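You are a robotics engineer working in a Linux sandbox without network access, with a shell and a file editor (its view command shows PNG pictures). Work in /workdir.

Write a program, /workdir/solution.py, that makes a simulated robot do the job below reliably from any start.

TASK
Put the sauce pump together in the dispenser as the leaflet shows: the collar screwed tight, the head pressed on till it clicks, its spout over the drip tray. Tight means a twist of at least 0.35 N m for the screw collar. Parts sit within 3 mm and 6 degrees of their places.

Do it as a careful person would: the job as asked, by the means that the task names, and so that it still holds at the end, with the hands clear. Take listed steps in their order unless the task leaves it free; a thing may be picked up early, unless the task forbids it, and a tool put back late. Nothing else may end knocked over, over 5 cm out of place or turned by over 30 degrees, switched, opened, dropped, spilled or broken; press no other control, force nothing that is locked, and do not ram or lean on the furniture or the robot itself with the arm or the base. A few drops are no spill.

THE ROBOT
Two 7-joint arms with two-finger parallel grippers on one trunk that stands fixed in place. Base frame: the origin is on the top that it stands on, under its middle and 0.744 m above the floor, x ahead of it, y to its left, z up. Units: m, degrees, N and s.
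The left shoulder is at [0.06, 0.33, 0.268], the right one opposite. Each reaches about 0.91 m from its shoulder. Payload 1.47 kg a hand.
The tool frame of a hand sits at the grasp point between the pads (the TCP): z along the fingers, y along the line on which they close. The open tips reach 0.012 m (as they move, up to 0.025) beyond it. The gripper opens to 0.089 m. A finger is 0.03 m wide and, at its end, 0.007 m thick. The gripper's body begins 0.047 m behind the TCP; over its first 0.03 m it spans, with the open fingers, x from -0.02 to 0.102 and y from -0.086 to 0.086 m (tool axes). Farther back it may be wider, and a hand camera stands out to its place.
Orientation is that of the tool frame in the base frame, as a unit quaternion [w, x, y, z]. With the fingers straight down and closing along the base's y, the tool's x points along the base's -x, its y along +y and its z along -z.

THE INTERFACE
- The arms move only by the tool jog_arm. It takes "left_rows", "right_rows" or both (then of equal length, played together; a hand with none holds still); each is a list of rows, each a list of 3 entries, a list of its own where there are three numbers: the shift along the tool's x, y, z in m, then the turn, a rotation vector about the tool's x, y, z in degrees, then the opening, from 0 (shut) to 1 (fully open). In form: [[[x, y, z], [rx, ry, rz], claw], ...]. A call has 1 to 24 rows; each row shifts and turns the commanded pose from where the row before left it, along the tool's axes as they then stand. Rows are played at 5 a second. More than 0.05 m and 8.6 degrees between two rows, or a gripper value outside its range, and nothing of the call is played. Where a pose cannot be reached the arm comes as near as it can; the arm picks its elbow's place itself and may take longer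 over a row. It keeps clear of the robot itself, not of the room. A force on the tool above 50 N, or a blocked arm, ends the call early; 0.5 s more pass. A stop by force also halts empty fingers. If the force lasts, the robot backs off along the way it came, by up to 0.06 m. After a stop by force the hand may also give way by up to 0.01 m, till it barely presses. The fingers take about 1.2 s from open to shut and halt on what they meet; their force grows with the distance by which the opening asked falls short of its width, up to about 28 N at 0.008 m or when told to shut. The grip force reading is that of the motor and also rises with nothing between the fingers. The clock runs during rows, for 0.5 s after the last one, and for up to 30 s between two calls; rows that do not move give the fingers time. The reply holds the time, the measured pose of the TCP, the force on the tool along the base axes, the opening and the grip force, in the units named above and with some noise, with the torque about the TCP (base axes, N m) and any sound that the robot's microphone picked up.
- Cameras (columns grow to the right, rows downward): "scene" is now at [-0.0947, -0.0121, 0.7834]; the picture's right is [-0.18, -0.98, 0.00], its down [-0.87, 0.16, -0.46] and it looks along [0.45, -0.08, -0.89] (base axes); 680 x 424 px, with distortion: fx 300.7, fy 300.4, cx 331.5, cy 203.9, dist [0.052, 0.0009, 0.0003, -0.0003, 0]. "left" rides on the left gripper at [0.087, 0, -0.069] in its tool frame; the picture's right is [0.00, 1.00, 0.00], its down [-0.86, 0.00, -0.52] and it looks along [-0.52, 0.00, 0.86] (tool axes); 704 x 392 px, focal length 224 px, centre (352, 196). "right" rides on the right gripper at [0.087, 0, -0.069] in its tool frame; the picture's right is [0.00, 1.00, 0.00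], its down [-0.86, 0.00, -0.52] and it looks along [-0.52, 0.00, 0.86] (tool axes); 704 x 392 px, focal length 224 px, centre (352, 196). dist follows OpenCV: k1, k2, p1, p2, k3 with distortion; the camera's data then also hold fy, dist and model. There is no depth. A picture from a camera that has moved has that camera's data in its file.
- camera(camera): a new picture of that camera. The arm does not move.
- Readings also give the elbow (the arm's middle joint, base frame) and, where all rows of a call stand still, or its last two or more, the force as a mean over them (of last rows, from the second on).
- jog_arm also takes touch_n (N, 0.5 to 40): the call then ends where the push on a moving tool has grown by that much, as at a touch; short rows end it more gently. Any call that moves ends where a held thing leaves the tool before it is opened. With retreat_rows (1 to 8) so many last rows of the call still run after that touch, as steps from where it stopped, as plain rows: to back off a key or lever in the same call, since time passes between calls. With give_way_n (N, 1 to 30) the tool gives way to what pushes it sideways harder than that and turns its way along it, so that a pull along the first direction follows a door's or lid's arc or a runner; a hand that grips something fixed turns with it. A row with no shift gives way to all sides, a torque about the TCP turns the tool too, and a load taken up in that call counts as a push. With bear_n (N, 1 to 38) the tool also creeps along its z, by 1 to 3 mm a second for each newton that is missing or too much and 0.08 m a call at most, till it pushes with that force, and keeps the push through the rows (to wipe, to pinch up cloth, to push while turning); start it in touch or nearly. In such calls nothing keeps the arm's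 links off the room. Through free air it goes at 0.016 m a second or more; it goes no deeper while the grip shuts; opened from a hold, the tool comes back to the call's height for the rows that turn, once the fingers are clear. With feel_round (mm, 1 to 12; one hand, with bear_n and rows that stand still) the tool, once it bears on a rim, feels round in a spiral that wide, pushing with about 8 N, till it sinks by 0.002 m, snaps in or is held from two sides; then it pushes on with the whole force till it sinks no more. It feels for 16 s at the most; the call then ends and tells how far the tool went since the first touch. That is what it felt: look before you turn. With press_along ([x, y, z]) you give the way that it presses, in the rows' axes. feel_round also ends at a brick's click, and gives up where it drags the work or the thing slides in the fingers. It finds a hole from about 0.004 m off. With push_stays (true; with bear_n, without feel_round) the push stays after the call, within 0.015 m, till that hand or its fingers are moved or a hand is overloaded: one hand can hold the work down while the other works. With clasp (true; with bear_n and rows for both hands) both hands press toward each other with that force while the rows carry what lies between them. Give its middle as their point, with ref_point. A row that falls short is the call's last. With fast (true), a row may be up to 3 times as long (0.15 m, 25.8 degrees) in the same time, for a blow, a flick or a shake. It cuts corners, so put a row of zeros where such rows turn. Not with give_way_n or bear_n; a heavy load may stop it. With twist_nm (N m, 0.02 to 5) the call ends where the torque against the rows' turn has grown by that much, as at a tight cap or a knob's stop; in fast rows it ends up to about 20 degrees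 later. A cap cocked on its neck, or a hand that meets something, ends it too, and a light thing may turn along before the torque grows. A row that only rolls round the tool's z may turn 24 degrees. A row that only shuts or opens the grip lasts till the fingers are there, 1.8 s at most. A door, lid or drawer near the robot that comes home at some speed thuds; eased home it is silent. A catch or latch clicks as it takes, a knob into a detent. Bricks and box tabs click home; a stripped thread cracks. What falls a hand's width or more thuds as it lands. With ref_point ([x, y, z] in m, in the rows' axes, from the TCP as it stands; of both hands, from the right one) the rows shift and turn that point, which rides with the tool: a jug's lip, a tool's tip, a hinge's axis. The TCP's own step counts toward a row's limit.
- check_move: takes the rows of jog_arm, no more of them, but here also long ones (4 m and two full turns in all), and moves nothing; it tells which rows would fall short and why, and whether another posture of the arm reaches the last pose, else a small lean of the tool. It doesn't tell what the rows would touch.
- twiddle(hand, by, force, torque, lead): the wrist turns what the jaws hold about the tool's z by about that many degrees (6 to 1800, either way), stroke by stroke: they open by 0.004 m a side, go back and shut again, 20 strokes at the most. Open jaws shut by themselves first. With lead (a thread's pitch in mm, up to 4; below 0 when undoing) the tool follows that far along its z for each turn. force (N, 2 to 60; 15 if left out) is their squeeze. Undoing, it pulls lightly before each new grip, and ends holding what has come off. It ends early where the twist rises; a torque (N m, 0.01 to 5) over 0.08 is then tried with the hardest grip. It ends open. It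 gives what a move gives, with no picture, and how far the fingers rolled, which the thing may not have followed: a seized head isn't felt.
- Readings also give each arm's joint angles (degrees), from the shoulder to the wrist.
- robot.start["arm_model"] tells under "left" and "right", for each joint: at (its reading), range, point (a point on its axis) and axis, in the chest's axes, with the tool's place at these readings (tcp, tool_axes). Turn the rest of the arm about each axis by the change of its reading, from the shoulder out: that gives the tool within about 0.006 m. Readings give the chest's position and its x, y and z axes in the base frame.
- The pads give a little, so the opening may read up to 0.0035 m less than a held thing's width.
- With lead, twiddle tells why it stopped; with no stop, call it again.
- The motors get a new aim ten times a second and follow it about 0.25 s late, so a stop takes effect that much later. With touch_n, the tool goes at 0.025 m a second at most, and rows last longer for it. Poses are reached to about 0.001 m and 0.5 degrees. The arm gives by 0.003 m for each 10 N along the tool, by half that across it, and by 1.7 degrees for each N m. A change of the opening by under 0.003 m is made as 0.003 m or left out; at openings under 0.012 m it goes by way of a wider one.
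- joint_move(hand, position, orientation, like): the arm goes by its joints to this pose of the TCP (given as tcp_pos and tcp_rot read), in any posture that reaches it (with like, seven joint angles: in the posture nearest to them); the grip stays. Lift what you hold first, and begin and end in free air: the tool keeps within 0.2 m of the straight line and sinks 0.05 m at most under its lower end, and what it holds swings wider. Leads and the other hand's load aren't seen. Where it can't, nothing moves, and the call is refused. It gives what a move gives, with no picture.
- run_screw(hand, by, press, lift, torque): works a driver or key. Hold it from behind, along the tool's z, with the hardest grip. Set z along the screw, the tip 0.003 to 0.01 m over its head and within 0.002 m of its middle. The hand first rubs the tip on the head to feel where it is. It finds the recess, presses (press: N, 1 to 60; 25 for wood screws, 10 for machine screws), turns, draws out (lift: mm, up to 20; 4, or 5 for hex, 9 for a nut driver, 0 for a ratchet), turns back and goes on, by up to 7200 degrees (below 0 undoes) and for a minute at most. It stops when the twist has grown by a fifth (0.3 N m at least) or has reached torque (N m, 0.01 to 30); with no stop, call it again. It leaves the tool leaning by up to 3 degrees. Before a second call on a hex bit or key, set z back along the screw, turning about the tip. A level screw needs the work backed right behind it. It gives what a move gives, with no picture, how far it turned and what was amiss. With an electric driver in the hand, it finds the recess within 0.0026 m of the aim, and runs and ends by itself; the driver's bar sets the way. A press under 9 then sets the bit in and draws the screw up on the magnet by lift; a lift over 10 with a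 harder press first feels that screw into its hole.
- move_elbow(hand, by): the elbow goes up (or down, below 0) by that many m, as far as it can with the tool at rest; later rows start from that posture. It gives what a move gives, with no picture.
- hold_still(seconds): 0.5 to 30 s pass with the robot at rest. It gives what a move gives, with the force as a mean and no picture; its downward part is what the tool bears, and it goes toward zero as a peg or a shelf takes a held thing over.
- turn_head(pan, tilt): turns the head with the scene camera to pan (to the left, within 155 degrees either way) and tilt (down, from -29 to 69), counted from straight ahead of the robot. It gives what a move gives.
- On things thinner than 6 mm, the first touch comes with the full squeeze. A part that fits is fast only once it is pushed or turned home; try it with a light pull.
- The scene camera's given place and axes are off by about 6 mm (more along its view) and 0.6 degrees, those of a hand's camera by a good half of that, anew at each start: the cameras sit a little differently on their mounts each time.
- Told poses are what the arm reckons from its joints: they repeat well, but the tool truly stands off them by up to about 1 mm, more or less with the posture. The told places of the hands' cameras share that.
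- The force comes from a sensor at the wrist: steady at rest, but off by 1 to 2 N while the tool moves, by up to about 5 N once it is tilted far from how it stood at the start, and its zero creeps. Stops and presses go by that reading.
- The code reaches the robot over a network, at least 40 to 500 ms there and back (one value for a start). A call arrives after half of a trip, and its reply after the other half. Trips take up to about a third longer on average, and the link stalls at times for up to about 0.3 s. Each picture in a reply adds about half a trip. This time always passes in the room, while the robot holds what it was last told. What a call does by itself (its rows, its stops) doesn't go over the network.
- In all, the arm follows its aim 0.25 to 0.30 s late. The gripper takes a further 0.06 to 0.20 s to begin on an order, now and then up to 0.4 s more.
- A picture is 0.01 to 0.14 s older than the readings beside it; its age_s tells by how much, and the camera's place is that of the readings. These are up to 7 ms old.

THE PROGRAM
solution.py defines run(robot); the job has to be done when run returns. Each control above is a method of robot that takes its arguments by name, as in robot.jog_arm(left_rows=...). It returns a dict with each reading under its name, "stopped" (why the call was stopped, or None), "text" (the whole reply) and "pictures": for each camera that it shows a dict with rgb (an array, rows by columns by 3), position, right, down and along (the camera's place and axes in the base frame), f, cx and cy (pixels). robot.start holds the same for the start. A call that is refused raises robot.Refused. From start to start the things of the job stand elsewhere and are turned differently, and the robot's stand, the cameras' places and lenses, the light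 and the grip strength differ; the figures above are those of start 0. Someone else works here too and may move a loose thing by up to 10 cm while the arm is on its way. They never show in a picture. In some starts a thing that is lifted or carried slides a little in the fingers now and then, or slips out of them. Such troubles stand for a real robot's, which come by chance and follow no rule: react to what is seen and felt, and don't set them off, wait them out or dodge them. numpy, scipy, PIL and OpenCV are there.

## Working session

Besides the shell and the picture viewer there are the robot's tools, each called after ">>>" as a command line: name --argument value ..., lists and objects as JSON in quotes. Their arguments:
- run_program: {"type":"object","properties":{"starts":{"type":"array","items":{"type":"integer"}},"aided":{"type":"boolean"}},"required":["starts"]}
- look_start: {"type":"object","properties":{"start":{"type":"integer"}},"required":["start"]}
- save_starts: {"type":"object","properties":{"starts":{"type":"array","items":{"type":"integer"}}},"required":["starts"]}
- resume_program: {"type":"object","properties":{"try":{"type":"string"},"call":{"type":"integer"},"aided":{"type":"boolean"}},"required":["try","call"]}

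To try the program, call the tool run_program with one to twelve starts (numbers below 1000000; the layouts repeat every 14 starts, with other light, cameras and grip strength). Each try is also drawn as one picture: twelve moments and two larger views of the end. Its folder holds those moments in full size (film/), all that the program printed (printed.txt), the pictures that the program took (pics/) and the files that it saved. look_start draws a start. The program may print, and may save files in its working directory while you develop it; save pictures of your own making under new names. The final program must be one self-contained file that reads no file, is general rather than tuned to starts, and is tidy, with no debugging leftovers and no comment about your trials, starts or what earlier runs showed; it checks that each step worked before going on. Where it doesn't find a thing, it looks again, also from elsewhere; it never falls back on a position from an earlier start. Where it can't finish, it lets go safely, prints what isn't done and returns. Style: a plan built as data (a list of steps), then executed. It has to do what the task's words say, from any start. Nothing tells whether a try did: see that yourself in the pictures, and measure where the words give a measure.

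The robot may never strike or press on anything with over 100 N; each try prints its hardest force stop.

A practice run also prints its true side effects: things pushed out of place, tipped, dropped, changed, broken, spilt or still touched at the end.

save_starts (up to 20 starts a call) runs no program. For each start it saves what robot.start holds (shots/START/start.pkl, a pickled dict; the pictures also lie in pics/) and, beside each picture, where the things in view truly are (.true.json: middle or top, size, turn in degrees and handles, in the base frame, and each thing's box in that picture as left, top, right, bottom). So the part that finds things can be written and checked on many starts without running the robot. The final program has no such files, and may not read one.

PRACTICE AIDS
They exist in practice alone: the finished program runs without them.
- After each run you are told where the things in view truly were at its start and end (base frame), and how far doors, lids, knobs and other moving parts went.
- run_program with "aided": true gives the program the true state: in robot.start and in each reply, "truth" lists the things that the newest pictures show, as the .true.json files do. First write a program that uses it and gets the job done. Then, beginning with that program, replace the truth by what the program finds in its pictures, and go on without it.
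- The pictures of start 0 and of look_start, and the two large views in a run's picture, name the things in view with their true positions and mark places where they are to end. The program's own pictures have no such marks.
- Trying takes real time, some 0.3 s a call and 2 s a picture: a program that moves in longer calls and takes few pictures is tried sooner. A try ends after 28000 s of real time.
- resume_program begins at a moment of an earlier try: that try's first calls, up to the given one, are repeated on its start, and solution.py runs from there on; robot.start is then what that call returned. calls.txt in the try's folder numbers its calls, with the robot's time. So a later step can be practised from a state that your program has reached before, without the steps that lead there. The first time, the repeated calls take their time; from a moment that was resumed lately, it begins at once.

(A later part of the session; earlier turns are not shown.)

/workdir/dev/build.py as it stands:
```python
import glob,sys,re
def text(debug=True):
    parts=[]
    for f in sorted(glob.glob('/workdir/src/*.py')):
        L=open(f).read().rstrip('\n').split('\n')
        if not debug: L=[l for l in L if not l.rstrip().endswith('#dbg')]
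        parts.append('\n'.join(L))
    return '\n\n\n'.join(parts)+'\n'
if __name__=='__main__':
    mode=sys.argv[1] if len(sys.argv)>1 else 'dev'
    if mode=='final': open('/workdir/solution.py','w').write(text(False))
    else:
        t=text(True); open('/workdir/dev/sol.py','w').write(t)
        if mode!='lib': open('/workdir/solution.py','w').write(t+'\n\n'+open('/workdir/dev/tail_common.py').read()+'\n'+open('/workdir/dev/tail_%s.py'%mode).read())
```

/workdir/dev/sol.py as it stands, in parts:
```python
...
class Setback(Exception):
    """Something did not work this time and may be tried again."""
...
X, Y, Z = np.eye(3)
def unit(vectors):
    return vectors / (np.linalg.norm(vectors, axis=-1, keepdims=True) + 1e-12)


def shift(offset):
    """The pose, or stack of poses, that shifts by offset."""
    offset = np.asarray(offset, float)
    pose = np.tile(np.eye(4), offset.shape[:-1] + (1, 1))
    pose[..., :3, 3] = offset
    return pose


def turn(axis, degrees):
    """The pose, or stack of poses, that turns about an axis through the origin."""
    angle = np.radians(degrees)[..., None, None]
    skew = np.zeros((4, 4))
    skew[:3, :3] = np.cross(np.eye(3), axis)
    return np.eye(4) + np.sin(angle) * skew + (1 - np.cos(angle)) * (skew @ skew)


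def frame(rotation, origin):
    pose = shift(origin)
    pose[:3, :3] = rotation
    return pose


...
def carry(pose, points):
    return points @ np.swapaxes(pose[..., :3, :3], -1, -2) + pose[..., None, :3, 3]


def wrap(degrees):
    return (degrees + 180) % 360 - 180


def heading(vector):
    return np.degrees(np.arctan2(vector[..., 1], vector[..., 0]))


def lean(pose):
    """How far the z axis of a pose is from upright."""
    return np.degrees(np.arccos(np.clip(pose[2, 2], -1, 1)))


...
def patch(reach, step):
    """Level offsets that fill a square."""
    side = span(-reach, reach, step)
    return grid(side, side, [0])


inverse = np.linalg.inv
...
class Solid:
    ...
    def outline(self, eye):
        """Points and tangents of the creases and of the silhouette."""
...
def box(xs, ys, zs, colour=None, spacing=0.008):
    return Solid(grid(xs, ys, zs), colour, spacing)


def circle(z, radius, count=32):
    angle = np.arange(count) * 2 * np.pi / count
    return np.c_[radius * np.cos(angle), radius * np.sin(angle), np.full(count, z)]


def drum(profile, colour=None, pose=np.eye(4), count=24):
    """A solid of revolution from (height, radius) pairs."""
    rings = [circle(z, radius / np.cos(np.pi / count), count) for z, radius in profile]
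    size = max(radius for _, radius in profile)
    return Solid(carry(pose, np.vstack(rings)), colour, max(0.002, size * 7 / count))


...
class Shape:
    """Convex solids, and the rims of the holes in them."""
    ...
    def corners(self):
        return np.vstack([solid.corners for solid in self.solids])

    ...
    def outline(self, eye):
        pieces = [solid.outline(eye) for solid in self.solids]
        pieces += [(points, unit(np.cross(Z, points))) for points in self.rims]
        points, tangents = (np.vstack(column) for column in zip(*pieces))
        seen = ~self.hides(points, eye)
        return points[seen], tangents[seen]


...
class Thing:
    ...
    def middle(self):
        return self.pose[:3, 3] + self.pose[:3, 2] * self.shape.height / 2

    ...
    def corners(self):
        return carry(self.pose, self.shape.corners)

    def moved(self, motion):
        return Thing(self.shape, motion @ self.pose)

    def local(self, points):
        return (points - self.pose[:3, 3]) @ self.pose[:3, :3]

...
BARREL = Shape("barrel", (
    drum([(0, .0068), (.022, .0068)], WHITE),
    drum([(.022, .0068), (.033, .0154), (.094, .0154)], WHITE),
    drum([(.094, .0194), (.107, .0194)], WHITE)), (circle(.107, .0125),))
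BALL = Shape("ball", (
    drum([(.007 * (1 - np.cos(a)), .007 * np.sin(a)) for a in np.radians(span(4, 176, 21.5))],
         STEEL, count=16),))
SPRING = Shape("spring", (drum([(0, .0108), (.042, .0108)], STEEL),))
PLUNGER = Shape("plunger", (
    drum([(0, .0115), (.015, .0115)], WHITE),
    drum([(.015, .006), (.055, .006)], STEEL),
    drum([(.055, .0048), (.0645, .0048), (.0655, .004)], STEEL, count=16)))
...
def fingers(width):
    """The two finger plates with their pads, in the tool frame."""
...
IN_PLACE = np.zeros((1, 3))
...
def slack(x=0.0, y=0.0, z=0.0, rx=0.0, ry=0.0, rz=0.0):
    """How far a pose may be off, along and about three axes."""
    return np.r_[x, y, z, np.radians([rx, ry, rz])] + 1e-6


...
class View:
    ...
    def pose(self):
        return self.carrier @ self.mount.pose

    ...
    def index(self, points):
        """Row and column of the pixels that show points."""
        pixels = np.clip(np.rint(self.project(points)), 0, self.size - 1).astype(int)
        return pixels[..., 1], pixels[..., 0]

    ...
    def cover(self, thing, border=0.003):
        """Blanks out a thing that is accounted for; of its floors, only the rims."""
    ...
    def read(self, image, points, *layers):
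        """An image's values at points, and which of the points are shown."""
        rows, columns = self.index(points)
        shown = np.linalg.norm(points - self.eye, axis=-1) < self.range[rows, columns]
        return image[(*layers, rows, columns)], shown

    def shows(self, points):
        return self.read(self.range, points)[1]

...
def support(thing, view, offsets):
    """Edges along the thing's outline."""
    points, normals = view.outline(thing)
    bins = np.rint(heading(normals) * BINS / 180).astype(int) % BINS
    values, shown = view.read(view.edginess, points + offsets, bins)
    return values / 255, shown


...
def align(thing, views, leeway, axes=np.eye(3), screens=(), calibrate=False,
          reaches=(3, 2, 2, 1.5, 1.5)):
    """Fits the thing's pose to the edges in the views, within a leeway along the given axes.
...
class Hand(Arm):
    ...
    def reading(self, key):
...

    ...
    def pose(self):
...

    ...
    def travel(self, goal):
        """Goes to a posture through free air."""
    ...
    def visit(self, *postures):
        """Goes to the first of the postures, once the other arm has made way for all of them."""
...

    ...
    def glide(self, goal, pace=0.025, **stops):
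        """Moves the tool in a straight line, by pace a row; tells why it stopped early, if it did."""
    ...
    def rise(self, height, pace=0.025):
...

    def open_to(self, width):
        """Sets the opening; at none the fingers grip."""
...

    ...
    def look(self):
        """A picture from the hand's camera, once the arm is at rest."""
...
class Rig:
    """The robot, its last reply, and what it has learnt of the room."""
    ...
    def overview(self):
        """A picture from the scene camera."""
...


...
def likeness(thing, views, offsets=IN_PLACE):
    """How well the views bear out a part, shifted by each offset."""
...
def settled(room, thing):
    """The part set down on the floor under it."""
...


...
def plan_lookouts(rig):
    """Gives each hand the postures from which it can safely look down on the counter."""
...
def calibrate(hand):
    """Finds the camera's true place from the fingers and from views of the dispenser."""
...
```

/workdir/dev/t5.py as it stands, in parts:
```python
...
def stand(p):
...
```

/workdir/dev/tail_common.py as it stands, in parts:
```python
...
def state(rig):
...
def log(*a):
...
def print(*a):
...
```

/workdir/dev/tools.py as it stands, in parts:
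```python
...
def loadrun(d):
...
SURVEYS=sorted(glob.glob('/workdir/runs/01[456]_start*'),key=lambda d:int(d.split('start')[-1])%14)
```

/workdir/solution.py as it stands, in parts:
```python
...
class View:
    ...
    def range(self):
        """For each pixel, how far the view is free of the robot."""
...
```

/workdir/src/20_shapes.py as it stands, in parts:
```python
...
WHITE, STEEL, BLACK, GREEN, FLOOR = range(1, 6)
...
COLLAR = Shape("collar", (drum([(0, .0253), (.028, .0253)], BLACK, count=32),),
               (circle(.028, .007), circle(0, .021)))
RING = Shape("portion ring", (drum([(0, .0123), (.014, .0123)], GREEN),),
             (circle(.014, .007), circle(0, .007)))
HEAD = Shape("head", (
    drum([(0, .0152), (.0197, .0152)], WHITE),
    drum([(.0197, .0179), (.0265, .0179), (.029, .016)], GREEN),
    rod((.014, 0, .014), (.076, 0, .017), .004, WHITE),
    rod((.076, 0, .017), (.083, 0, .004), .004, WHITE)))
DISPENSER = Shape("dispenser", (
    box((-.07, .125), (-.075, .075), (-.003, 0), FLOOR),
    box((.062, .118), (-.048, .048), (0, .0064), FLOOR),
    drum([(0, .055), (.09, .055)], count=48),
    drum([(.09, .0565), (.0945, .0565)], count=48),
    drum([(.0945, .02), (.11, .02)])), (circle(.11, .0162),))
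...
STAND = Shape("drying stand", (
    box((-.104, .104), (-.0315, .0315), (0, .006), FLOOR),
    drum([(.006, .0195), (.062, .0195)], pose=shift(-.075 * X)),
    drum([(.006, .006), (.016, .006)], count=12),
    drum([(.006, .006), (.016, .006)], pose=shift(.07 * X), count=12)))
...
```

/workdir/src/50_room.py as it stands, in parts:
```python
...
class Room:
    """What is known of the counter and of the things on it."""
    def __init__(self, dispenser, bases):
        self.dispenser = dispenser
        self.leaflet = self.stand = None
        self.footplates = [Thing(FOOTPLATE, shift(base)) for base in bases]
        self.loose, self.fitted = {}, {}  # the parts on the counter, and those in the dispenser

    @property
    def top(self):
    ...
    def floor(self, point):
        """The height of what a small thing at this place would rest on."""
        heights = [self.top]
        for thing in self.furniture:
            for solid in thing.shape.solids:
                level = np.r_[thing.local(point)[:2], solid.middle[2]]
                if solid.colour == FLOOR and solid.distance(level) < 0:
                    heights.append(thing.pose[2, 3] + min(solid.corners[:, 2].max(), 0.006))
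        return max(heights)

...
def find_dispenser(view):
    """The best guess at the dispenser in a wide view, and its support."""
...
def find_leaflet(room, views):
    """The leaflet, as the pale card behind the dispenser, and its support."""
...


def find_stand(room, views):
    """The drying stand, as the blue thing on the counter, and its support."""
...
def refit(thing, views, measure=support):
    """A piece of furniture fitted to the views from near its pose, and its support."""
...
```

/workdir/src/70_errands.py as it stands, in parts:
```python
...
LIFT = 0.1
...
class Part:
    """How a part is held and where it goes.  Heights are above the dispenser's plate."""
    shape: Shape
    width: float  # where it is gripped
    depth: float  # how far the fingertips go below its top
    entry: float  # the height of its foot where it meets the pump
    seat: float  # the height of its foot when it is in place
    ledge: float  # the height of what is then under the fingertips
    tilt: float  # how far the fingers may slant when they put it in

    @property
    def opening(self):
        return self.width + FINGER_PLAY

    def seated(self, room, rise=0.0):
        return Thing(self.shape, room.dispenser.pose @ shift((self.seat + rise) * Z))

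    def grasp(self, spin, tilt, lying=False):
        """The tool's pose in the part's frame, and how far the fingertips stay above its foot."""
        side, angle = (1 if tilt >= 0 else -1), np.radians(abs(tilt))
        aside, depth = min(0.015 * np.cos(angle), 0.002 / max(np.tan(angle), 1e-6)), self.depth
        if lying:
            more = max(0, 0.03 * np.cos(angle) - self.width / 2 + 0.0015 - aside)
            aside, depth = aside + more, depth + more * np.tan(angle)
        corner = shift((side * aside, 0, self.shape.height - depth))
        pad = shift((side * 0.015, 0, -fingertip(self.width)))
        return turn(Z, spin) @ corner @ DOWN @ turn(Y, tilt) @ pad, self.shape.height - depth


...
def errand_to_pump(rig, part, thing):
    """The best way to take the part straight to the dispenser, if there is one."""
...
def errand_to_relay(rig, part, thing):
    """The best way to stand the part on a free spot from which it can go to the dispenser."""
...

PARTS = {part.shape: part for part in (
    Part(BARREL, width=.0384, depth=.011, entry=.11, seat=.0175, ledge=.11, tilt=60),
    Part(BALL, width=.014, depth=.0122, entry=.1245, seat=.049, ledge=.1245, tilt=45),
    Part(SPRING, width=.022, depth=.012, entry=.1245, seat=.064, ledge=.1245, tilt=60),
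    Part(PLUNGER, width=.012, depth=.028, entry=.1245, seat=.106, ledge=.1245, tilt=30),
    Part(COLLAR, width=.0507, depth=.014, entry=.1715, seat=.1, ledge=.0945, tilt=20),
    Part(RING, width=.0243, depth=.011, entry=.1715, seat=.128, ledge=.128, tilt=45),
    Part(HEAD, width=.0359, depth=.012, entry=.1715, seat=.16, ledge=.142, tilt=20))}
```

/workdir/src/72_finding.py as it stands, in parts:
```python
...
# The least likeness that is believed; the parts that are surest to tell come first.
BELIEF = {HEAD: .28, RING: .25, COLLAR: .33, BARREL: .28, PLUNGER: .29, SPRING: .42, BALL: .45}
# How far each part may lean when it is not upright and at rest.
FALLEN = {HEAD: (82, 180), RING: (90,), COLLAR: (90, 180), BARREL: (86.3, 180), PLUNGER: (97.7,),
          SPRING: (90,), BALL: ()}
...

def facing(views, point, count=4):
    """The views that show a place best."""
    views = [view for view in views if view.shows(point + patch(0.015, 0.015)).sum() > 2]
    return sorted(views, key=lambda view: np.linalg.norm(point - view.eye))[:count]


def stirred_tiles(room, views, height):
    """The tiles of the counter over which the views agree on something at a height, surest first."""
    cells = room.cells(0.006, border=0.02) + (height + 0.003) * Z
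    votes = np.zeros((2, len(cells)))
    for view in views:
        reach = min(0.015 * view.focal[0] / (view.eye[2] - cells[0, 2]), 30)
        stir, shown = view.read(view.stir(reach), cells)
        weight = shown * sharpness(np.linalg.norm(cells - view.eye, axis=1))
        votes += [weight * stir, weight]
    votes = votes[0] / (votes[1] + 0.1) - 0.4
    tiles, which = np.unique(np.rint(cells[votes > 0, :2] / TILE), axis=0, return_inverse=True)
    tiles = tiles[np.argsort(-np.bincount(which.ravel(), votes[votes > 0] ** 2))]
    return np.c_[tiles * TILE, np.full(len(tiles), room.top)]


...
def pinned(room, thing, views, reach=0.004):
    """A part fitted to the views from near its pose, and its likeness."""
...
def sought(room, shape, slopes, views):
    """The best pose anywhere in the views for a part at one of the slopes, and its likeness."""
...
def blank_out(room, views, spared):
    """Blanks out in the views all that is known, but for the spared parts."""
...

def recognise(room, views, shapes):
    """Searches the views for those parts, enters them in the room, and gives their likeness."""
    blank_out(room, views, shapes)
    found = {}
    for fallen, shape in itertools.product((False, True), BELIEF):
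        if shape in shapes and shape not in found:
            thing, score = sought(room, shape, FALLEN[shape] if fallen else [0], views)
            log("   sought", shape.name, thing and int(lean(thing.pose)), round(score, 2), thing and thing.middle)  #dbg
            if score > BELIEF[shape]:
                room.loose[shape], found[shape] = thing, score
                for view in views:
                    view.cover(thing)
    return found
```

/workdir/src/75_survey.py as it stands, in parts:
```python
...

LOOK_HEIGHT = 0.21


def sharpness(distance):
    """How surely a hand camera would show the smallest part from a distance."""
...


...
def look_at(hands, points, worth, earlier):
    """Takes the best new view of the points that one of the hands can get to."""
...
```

View /workdir/v/a.png

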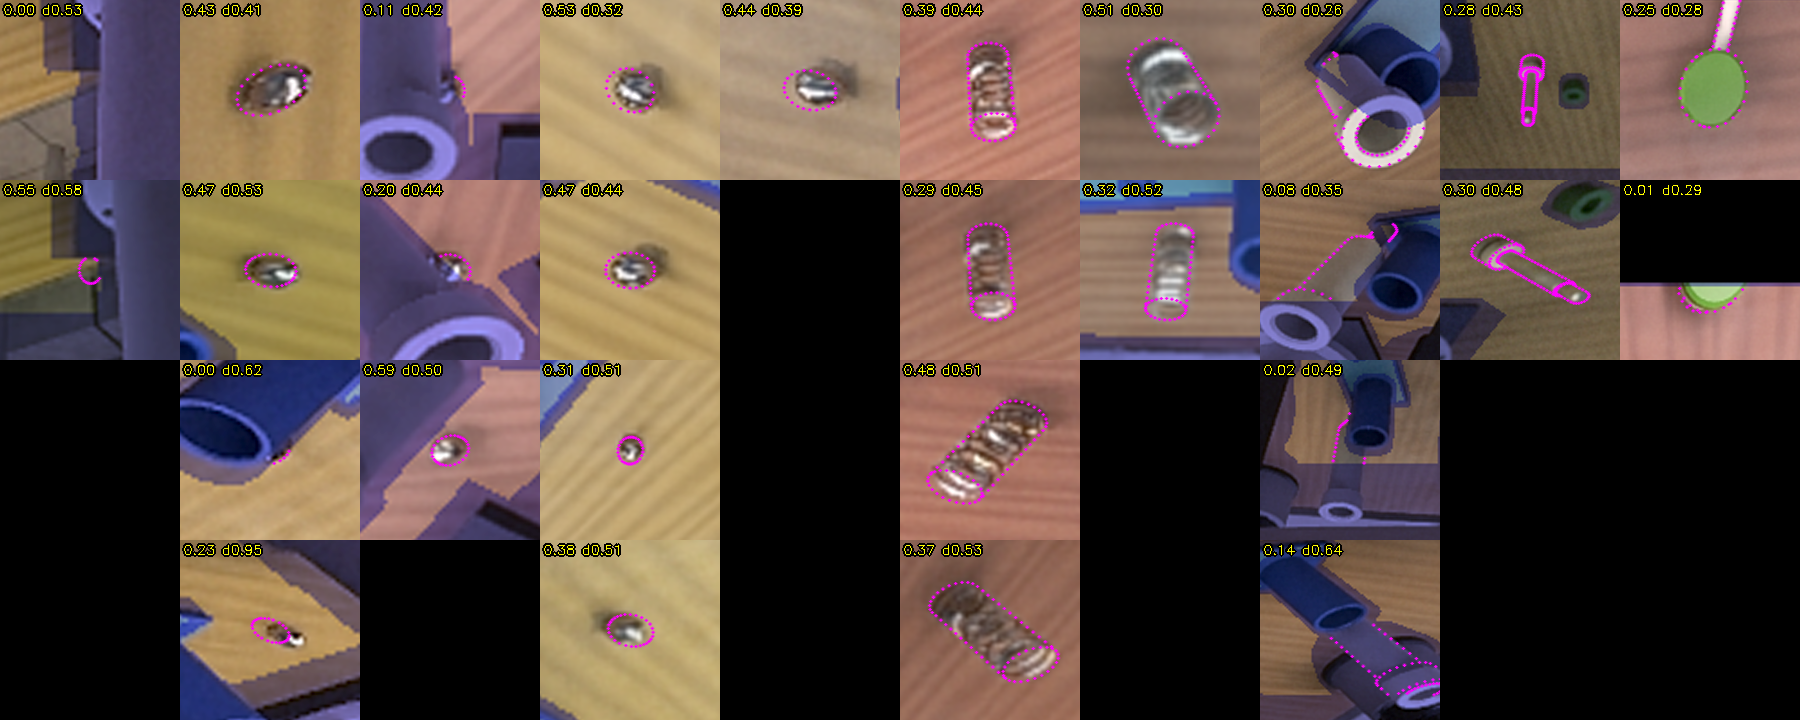

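```bash
cd /workdir && python - <<'E'
p='src/72_finding.py'; s=open(p).read()
s=s.replace("BELIEF = {HEAD: .28, RING: .25, COLLAR","BELIEF = {RING: .27, HEAD: .25, COLLAR")
a=s.index("def facing("); b=s.index("def stirred_tiles")
s=s[:a]+'''def facing(views, point, count=4):
    """The views that show a place best."""
    def distance(view):
        return np.linalg.norm(point - view.eye)

    views = sorted((view for view in views if view.shows(point + patch(0.015, 0.015)).sum() > 2),
                   key=distance)
    return [view for view in views[:count] if distance(view) < min(0.52, distance(views[0]) + 0.12)]


def in_plain_sight(thing, views, distance):
    """Whether one of the views shows nearly all of the thing from no farther than the distance."""
    return any(np.linalg.norm(thing.middle - view.eye) < distance
               and view.shows(view.outline(thing)[0]).mean() > 0.75 for view in views)


'''+s[b:]
a=s.index("def recognise(")
s=s[:a]+'''def recognise(room, views, shapes):
    """Searches the views for those parts: gives the ones that are sure, and guesses at the rest."""
    blank_out(room, views, shapes)
    sure, guesses = {}, {}
    for fallen, shape in itertools.product((False, True), BELIEF):
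        if shape in shapes and shape not in sure:
            thing, score = sought(room, shape, FALLEN[shape] if fallen else [0], views)
            log("   sought", shape.name, thing and int(lean(thing.pose)), round(score, 2), thing and thing.middle)  #dbg
            if score > BELIEF[shape] and in_plain_sight(thing, views, 0.32 * (score / BELIEF[shape]) ** 0.5):
                sure[shape] = thing
                for view in views:
                    view.cover(thing)
            elif score > 0.75 * BELIEF[shape]:
                guesses.setdefault(shape, thing)
    return sure, [thing for shape, thing in guesses.items() if shape not in sure]


def review(room, views, target):
    """Brings the parts near new views up to date; tells whether the target part was seen."""
    doubted = set()
    for shape, thing in room.loose.items():
        blank_out(room, views, [shape])
        if shape is target or in_plain_sight(thing, views[-1:], 0.3):
            fitted, score = pinned(room, thing, views)
            log("   review", shape.name, round(score, 2), ((fitted.middle - thing.middle) * 1000).round(1), wrong(fitted))  #dbg
            if score < 0.9 * BELIEF[shape]:
                doubted.add(shape)
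            elif shape is target:
                room.loose[shape] = fitted
    for shape, thing in recognise(room, views[-1:], doubted)[0].items():
        if np.linalg.norm(thing.middle - room.loose[shape].middle) < 0.15:
            room.loose[shape] = thing
            doubted.remove(shape)
    return target not in doubted
'''
open(p,'w').write(s)

p='src/75_survey.py'; s=open(p).read()
s+='''

def survey(rig, wanted, centre, spread, views):
    """Looks round, nearer the centre first, until the wanted parts are found for sure."""
    room, guesses = rig.room, []
    cells = room.cells(0.03, border=0.015) + 0.012 * Z
    for _ in range(MOST_VIEWS):
        if views:
            sure, guesses = recognise(room, views, wanted)
            room.loose.update(sure)
            wanted = wanted - set(sure)
            if not wanted:
                return
        points = np.vstack([cells, *(thing.middle for thing in guesses)])
        worth = np.exp(-np.linalg.norm(points - centre, axis=1) / spread)
        guessed = np.arange(len(points)) >= len(cells)
        worth[guessed] = 0.1 * worth.sum()
        for view in views:
            seen = view.shows(points) * sharpness(np.linalg.norm(points - view.eye, axis=1))
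            worth *= 1 - np.where(guessed, 0.6, 0.95) * seen
        views.append(look_at(rig.hands, points, worth, views))
    raise Setback("I cannot find the " + ", ".join(shape.name for shape in wanted))
'''
s=s.replace("LOOK_HEIGHT = 0.21\n","LOOK_HEIGHT = 0.21\nMOST_VIEWS = 16\n")
open(p,'w').write(s)

p='src/20_shapes.py'; s=open(p).read()
s=s.replace("(-.0315, .0315), (0, .006), FLOOR)","(-.0315, .0315), (0, .008), FLOOR)").replace("drum([(.006, .0195), (.062","drum([(.008, .0195), (.062").replace("drum([(.006, .006), (.016","drum([(.008, .006), (.016")
s=s.replace("(-.048, .048), (0, .0064), FLOOR)","(-.048, .048), (0, .005), FLOOR)")
open(p,'w').write(s)
p='src/50_room.py'; s=open(p).read()
s=s.replace("min(solid.corners[:, 2].max(), 0.006)","solid.corners[:, 2].max()")
open(p,'w').write(s)
E
cat > dev/t18.py <<'E'
from tools import *
for d in SURVEYS[::2]:
    room,V,T=loadrun(d); out=[]
    for h in (.006,.007,.008,.009):
        sh=Shape('s',(box((-.104,.104),(-.0315,.0315),(0,h),FLOOR),)+STAND.solids[1:]); t,s=refit(Thing(sh,room.stand.pose),V); out.append('%.2f %.1f'%(s,1000*(t.pose[2,3]-room.top)))
    out.append('|')
    for h in (.004,.005,.0064,.008):
        S=DISPENSER.solids; sh=Shape('s',(S[0],box((.062,.118),(-.048,.048),(0,h),FLOOR))+S[2:],DISPENSER.rims); t=align(Thing(sh,room.dispenser.pose),V,slack(.002,.002,.002,rz=1)); out.append('%.3f'%support(t,V)[0])
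    print(out, 'top true %.1f est %.1f'%(1000*(T[RING].middle[2]-.007),1000*room.top))
E
python dev/t18.py
```

```text
['0.51 1.9', '0.52 1.5', '0.52 1.2', '0.51 0.6', '|', '0.598', '0.597', '0.598', '0.593'] top true -4.0 est -5.1
['0.52 1.2', '0.53 1.0', '0.53 0.6', '0.51 -0.1', '|', '0.584', '0.584', '0.580', '0.575'] top true -4.0 est -4.3
['0.48 2.3', '0.48 2.0', '0.47 2.0', '0.44 2.4', '|', '0.620', '0.622', '0.619', '0.610'] top true -8.0 est -8.2
['0.42 3.9', '0.44 3.4', '0.44 2.7', '0.46 1.8', '|', '0.573', '0.571', '0.567', '0.557'] top true -7.0 est -8.7
['0.49 1.9', '0.49 1.4', '0.49 0.8', '0.48 0.2', '|', '0.562', '0.563', '0.566', '0.563'] top true -6.0 est -6.7
['0.51 1.9', '0.51 1.3', '0.51 0.7', '0.50 -0.1', '|', '0.587', '0.583', '0.583', '0.578'] top true -3.0 est -3.8
['0.50 -0.7', '0.50 -1.1', '0.50 -1.4', '0.50 -1.9', '|', '0.541', '0.538', '0.537', '0.535'] top true -6.0 est -6.0
```

```bash
cd /workdir && cat > src/80_handling.py <<'E'
# ---------------------------------------------------------------- handling the parts

TOUCH = 4  # N
PUSHES = (14, 24, 34, 40)  # N
NUDGES = np.vstack([IN_PLACE, circle(0, 0.0012, 4), carry(turn(Z, 45), circle(0, 0.0024, 4))])


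def holds(hand):
    """Makes sure that the part is still between the fingers."""
    shape = hand.load.shape
    if hand.width < 0.6 * PARTS[shape].width - 0.002:
        hand.rig.room.lost[shape] = hand.load.moved(hand.pose).middle
        hand.load = None
        raise Setback(f"the {shape.name} has slipped out of the fingers")


def carried(hand):
    return hand.load.moved(hand.pose)


def bring(hand, pose, pace=0.025, **stops):
    """Moves the held part in a straight line to a pose; tells why it stopped early, if it did."""
    stopped = hand.glide(pose @ inverse(hand.load.pose), pace, **stops)
    holds(hand)
    return stopped


def size_up(hand, errand, views):
    """Takes a closer look at the part, and gives the pose in which to grasp it."""
    room, shape = hand.rig.room, errand.thing.shape
    views.append(hand.look())
    if not review(room, views, shape):
        room.lost[shape] = room.loose.pop(shape).middle
        raise Setback(f"the {shape.name} is not where it was")
    thing = room.loose[shape]
    if np.linalg.norm(thing.corners - errand.thing.corners, axis=1).max() > 0.012:
        raise Setback(f"the {shape.name} has moved")
    return thing.pose @ errand.grasp


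def pick_up(errand):
    """Goes to the part, checks on it twice on the way down, grips it and lifts it."""
    hand, part = errand.hand, PARTS[errand.thing.shape]
    room, views = hand.rig.room, []
    room.loose[part.shape] = errand.thing
    hand.open_to(part.opening)
    hand.visit(errand.departure, errand.arrival)
    grasp = size_up(hand, errand, views)
    hand.glide(shift(errand.lift * (part.depth + 0.015) / LIFT) @ grasp, touch_n=None)
    grasp = size_up(hand, errand, views)
    hand.glide(shift(errand.lift * (part.depth + 0.004) / LIFT) @ grasp)
    hand.glide(grasp, touch_n=TOUCH)
    if hand.pose[2, 3] > grasp[2, 3] + 0.003:
        raise Setback(f"the fingers met something on their way to the {part.shape.name}")
    hand.open_to(0)
    log("   gripped", part.shape.name, hand.width, hand.reading("grasp_force"), hand.reading("force"))  #dbg
    if abs(hand.width - part.width) > 0.004:
        hand.open_to(part.opening)
        raise Setback(f"the fingers did not close on the {part.shape.name}")
    load = room.loose.pop(part.shape).moved(inverse(hand.pose))
    hand.load = load.moved(shift(-(load.middle @ Y) * Y))
    bring(hand, shift(0.012 * unit(errand.lift)) @ carried(hand).pose, 0.006)
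    bring(hand, shift(errand.lift * 0.88) @ carried(hand).pose)


def regard(hand):
    """Finds out from a picture how the part now sits in the fingers, and where the dispenser is."""
    room, view = hand.rig.room, hand.look()
    holds(hand)
    thing = carried(hand)
    log("   in hand", wrong(thing, hand.pose), hand.width)  #dbg
    if thing.shape not in (BALL, SPRING):
        thing = align(thing, [view], slack(x=.002, y=.0003, z=.002, rx=.3, ry=2, rz=2), hand.pose[:3, :3])
    log("   fitted ", wrong(thing, hand.pose), likeness(thing, [view]))  #dbg
    hand.load = thing.moved(inverse(hand.pose))
    for screen in (thing, *room.fitted.values()):
        view.cover(screen, 0.001)
    before = room.dispenser  #dbg
    room.dispenser = align(room.dispenser, [view], slack(.002, .002, .001, rz=0.3))
    log("   dispenser", ((room.dispenser.middle - before.middle) * 1000).round(1), support(room.dispenser, [view]))  #dbg


def foot_height(hand):
    """How high over the dispenser's plate the held part's foot is."""
    return hand.rig.room.dispenser.local(carried(hand).pose[:3, 3])[2]


def on_axis(hand, place, height):
    """The place's pose, but on the pump's axis and with the foot at a height."""
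    return frame(place[:3, :3], carry(hand.rig.room.dispenser.pose, height * Z[None])[0])


def lowest_foot(hand, part):
    """How low the part's foot can go before the fingertips near what is under them."""
    tips = carry(hand.pose, fingers(round(hand.width, 3)).corners)
    room_below = hand.rig.room.dispenser.local(tips)[:, 2].min() - part.ledge - 0.002
    return foot_height(hand) - room_below


def lower_in(hand, part, place):
    """Lowers the part along the pump's axis till it rests, nudging it if it catches on a rim."""
    for nudge in NUDGES:
        bring(hand, shift(nudge) @ on_axis(hand, place, part.entry + 0.004), 0.015)
        goal = max(lowest_foot(hand, part), part.seat - 0.002)
        for height in np.linspace(part.entry + 0.004, goal, 2 + int((part.entry - goal) / 0.04)):
            if bring(hand, shift(nudge) @ on_axis(hand, place, height), touch_n=TOUCH):
                break
        log("   lowered to", round(foot_height(hand), 4), "of", goal, part.engaged)  #dbg
        if foot_height(hand) < max(part.engaged, goal + 0.0015):
            return
        bring(hand, shift(0.004 * Z) @ carried(hand).pose)
    raise Setback(f"the {part.shape.name} does not go in")


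def let_go(hand, part):
    """Opens the fingers and draws them straight up, clear of the part."""
    hand.open_to(part.opening)
    hand.rise(part.depth + 0.008, 0.012)


def drop_in(hand, part, place):
    lower_in(hand, part, place)


def push_home(hand, part, place):
    """Pushes the part down harder and harder till it is at its seat or clicks."""
    lower_in(hand, part, place)
    hand.rig.sounds.clear()
    for force in PUSHES:
        bring(hand, on_axis(hand, place, part.seat - 0.002 - 0.0003 * force), 0.003, touch_n=force)
        log("   pushed", force, round(foot_height(hand), 4))  #dbg
        if hand.rig.sounds or foot_height(hand) < part.seat + 0.001:
            return


def fetch(rig, part):
    """Brings the part, upright in a hand, over the dispenser; gives the errand."""
    room = rig.room
    for _ in range(3):
        if part.shape not in room.loose:
            survey(rig, {part.shape}, room.lost.pop(part.shape, room.dispenser.middle), 0.1, [])
        thing = room.loose[part.shape]
        direct = errand_to_pump(rig, part, thing)
        errand = direct or errand_to_relay(rig, part, thing)
        if errand is None:
            raise Setback(f"no hand can take the {part.shape.name} where it lies")
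        log("errand", part.shape.name, errand.hand.name, bool(direct), round(errand.cost, 1), errand.departure.round(), errand.arrival.round())  #dbg
        pick_up(errand)
        errand.hand.travel(errand.arrival)
        holds(errand.hand)
        if direct:
            return errand
        set_down(errand.hand, errand.place)
    raise Setback(f"the {part.shape.name} cannot be brought to the dispenser")


def set_down(hand, place):
    """Stands the held part on the counter at the place below it."""
    part = PARTS[hand.load.shape]
    bring(hand, shift(0.012 * Z) @ place)
    bring(hand, shift(-0.01 * Z) @ place, 0.003, touch_n=TOUCH)
    hand.rig.room.loose[part.shape] = settled(hand.rig.room, carried(hand))
    let_go(hand, part)
    hand.rise(LIFT - part.depth)
E
python - <<'E'
p='/workdir/src/70_errands.py'; s=open(p).read()
s=s.replace('''    seat: float  #''','''    engaged: float  # the height of its foot below which it has surely gone in
    seat: float  #''')
a=s.index("PARTS = {")
s=s[:a]+'''PARTS = {part.shape: part for part in (
    Part(BARREL, width=.0384, depth=.011, entry=.11, engaged=.022, seat=.0175, ledge=.11, tilt=60),
    Part(BALL, width=.014, depth=.0115, entry=.1245, engaged=.13, seat=.049, ledge=.1245, tilt=45),
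    Part(SPRING, width=.022, depth=.012, entry=.1245, engaged=.112, seat=.064, ledge=.1245, tilt=60),
    Part(PLUNGER, width=.012, depth=.028, entry=.1245, engaged=.1225, seat=.106, ledge=.1245, tilt=30),
    Part(COLLAR, width=.0507, depth=.014, entry=.1715, engaged=.111, seat=.1, ledge=.0945, tilt=20),
    Part(RING, width=.0243, depth=.011, entry=.1715, engaged=.131, seat=.128, ledge=.128, tilt=45),
    Part(HEAD, width=.0359, depth=.012, entry=.1715, engaged=.174, seat=.16, ledge=.142, tilt=20))}
'''
open(p,'w').write(s)
p='/workdir/src/50_room.py'; s=open(p).read()
s=s.replace("those in the dispenser\n","those in the dispenser\n        self.lost = {}  # where parts that have gone missing were last\n")
open(p,'w').write(s)
p='/workdir/src/80_handling.py'; s=open(p).read()
s=s.replace(", touch_n=None)",")")
open(p,'w').write(s)
E
cat >> dev/tail_common.py <<'E'
NAMES={'pump barrel':BARREL,'valve ball':BALL,'pump spring':SPRING,'pump plunger':PLUNGER,'portion ring':RING,'screw collar':COLLAR,'pump head':HEAD}
def wrong(thing, pose=np.eye(4)):
    for n,t in TRUTH.items():
        if NAMES.get(n) is thing.shape:
            c=thing.corners; lo,hi=thing.shape.corners.min(0),thing.shape.corners.max(0); mid=carry(thing.pose,((lo+hi)/2)[None])[0]
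            if thing.shape is HEAD: mid=carry(thing.pose,np.array([[.0345,0,.0145]]))[0]
            return 'err',((mid-t['centre'])@pose[:3,:3]*1000).round(1).tolist(),'lean %.1f/%s'%(lean(thing.pose),t['tilt']),'yaw %.0f'%wrap(heading(thing.pose[:3,0])-t['yaw']+90) if thing.shape is HEAD else ''
def begin(robot):
    rig=Rig(robot); view=rig.overview()
    dispenser,s=find_dispenser(view)
    room=rig.room=Room(dispenser,[h.base for h in rig.hands])
    room.leaflet,s=find_leaflet(room,[view]); room.stand,s=find_stand(room,[view])
    plan_lookouts(rig); views=[]; TAG[0]='survey'
    for h in rig.hands: views+=calibrate(h)
    room.leaflet,a=refit(room.leaflet,views,pallor); room.stand,b=refit(room.stand,views); log('furniture',a,b)
    survey(rig,set(PARTS),room.dispenser.middle,0.3,views)
    for t in room.loose.values(): log('found',t.shape.name,wrong(t))
    return rig
E
cat > dev/tail_a.py <<'E'
def run(robot):
    rig=begin(robot); room=rig.room
    for sh in (BARREL,BALL,SPRING,PLUNGER,COLLAR):
        part=PARTS[sh]
        for attempt in range(3):
            try:
                TAG[0]='pick '+sh.name; e=fetch(rig,part); h=e.hand
                TAG[0]='hand '+sh.name; regard(h)
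                (push_home if sh is PLUNGER else drop_in)(h,part,e.place)
                TAG[0]='end '+sh.name; h.look()
                if sh is COLLAR:
                    pickle.dump(state(rig),open('end.pkl','wb')); return
                let_go(h,part); room.fitted[sh]=part.seated(room)
                h.rise(0.02); TAG[0]='check '+sh.name; h.look(); log('seated',wrong(room.fitted[sh]))
                if sh in (BARREL,BALL,SPRING):
                    eye=(h.pose@h.mount.pose)[:3,3]; h.glide(shift((room.dispenser.middle-eye)*(1,1,0))@h.pose); TAG[0]='bore '+sh.name; h.look()
                break
            except Setback as x:
                print('SETBACK',x)
                for h in rig.hands:
                    if h.load: return
                    if h.pose[2,3]<room.top+.14: h.rise(room.top+.15-h.pose[2,3])
E
python dev/build.py a && python -c "import solution"
```

```text
(no output)
```

>>> run_program --starts '[4,17]' --aided true

```text
start 4: the program ran to its end; ended at 264 s after 183 calls; force stops 0; side effects: st collar is still touched; picture: runs/017_start4/film.png
truly, at the start (base frame, m): pump barrel middle [0.281, -0.149, 0.046], turned 128.0 degrees; valve ball middle [0.396, 0.025, -0.001], turned 69.0 degrees; pump spring middle [0.419, -0.243, 0.013], turned -110.0 degrees; pump plunger middle [0.668, -0.075, 0.025], turned -165.0 degrees; portion ring middle [0.692, -0.199, -0.001], turned -39.0 degrees; screw collar middle [0.553, -0.333, 0.006], turned -47.0 degrees; pump head middle [0.684, -0.321, 0.007], turned 21.0 degrees; sauce pump leaflet middle [0.437, 0.159, 0.125], turned -5.0 degrees; drying stand middle [0.248, -0.063, 0.023], turned -11.0 degrees
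truly, at the end (base frame, m): pump barrel middle [0.495, -0.073, 0.066], turned 146.0 degrees; valve ball middle [0.495, -0.073, 0.051], turned 90.0 degrees; pump spring middle [0.495, -0.074, 0.08], turned -91.0 degrees; pump plunger middle [0.496, -0.073, 0.134], turned -160.0 degrees; portion ring middle [0.692, -0.199, -0.001], turned -39.0 degrees; screw collar middle [0.496, -0.074, 0.117], turned -28.0 degrees; pump head middle [0.684, -0.321, 0.007], turned 21.0 degrees; sauce pump leaflet middle [0.437, 0.159, 0.125], turned -5.0 degrees; drying stand middle [0.248, -0.063, 0.023], turned -11.0 degrees

start 17: the program ran to its end; ended at 237 s after 177 calls; force stops 0; side effects: st collar is still touched; picture: runs/017_start17/film.png
truly, at the start (base frame, m): pump barrel middle [0.252, -0.211, 0.044], turned -60.0 degrees; valve ball middle [0.172, -0.236, -0.003], turned -96.0 degrees; pump spring middle [0.551, -0.18, 0.011], turned 118.0 degrees; pump plunger middle [0.47, -0.092, 0.023], turned -166.0 degrees; portion ring middle [0.419, -0.477, -0.003], turned -17.0 degrees; screw collar middle [0.327, -0.387, 0.004], turned 115.0 degrees; pump head middle [0.652, -0.255, 0.005], turned 124.0 degrees; sauce pump leaflet middle [0.545, 0.081, 0.123], turned -41.0 degrees; drying stand middle [0.19, -0.088, 0.021], turned -37.0 degrees
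truly, at the end (base frame, m): pump barrel middle [0.406, -0.206, 0.064], turned -41.0 degrees; valve ball middle [0.406, -0.206, 0.048], turned -32.0 degrees; pump plunger middle [0.407, -0.205, 0.132], turned -173.0 degrees; portion ring middle [0.419, -0.477, -0.003], turned -17.0 degrees; screw collar middle [0.407, -0.206, 0.114], turned 124.0 degrees; drying stand middle [0.19, -0.088, 0.021], turned -37.0 degrees; sauce pump leaflet middle [0.545, 0.081, 0.123], turned -41.0 degrees
```

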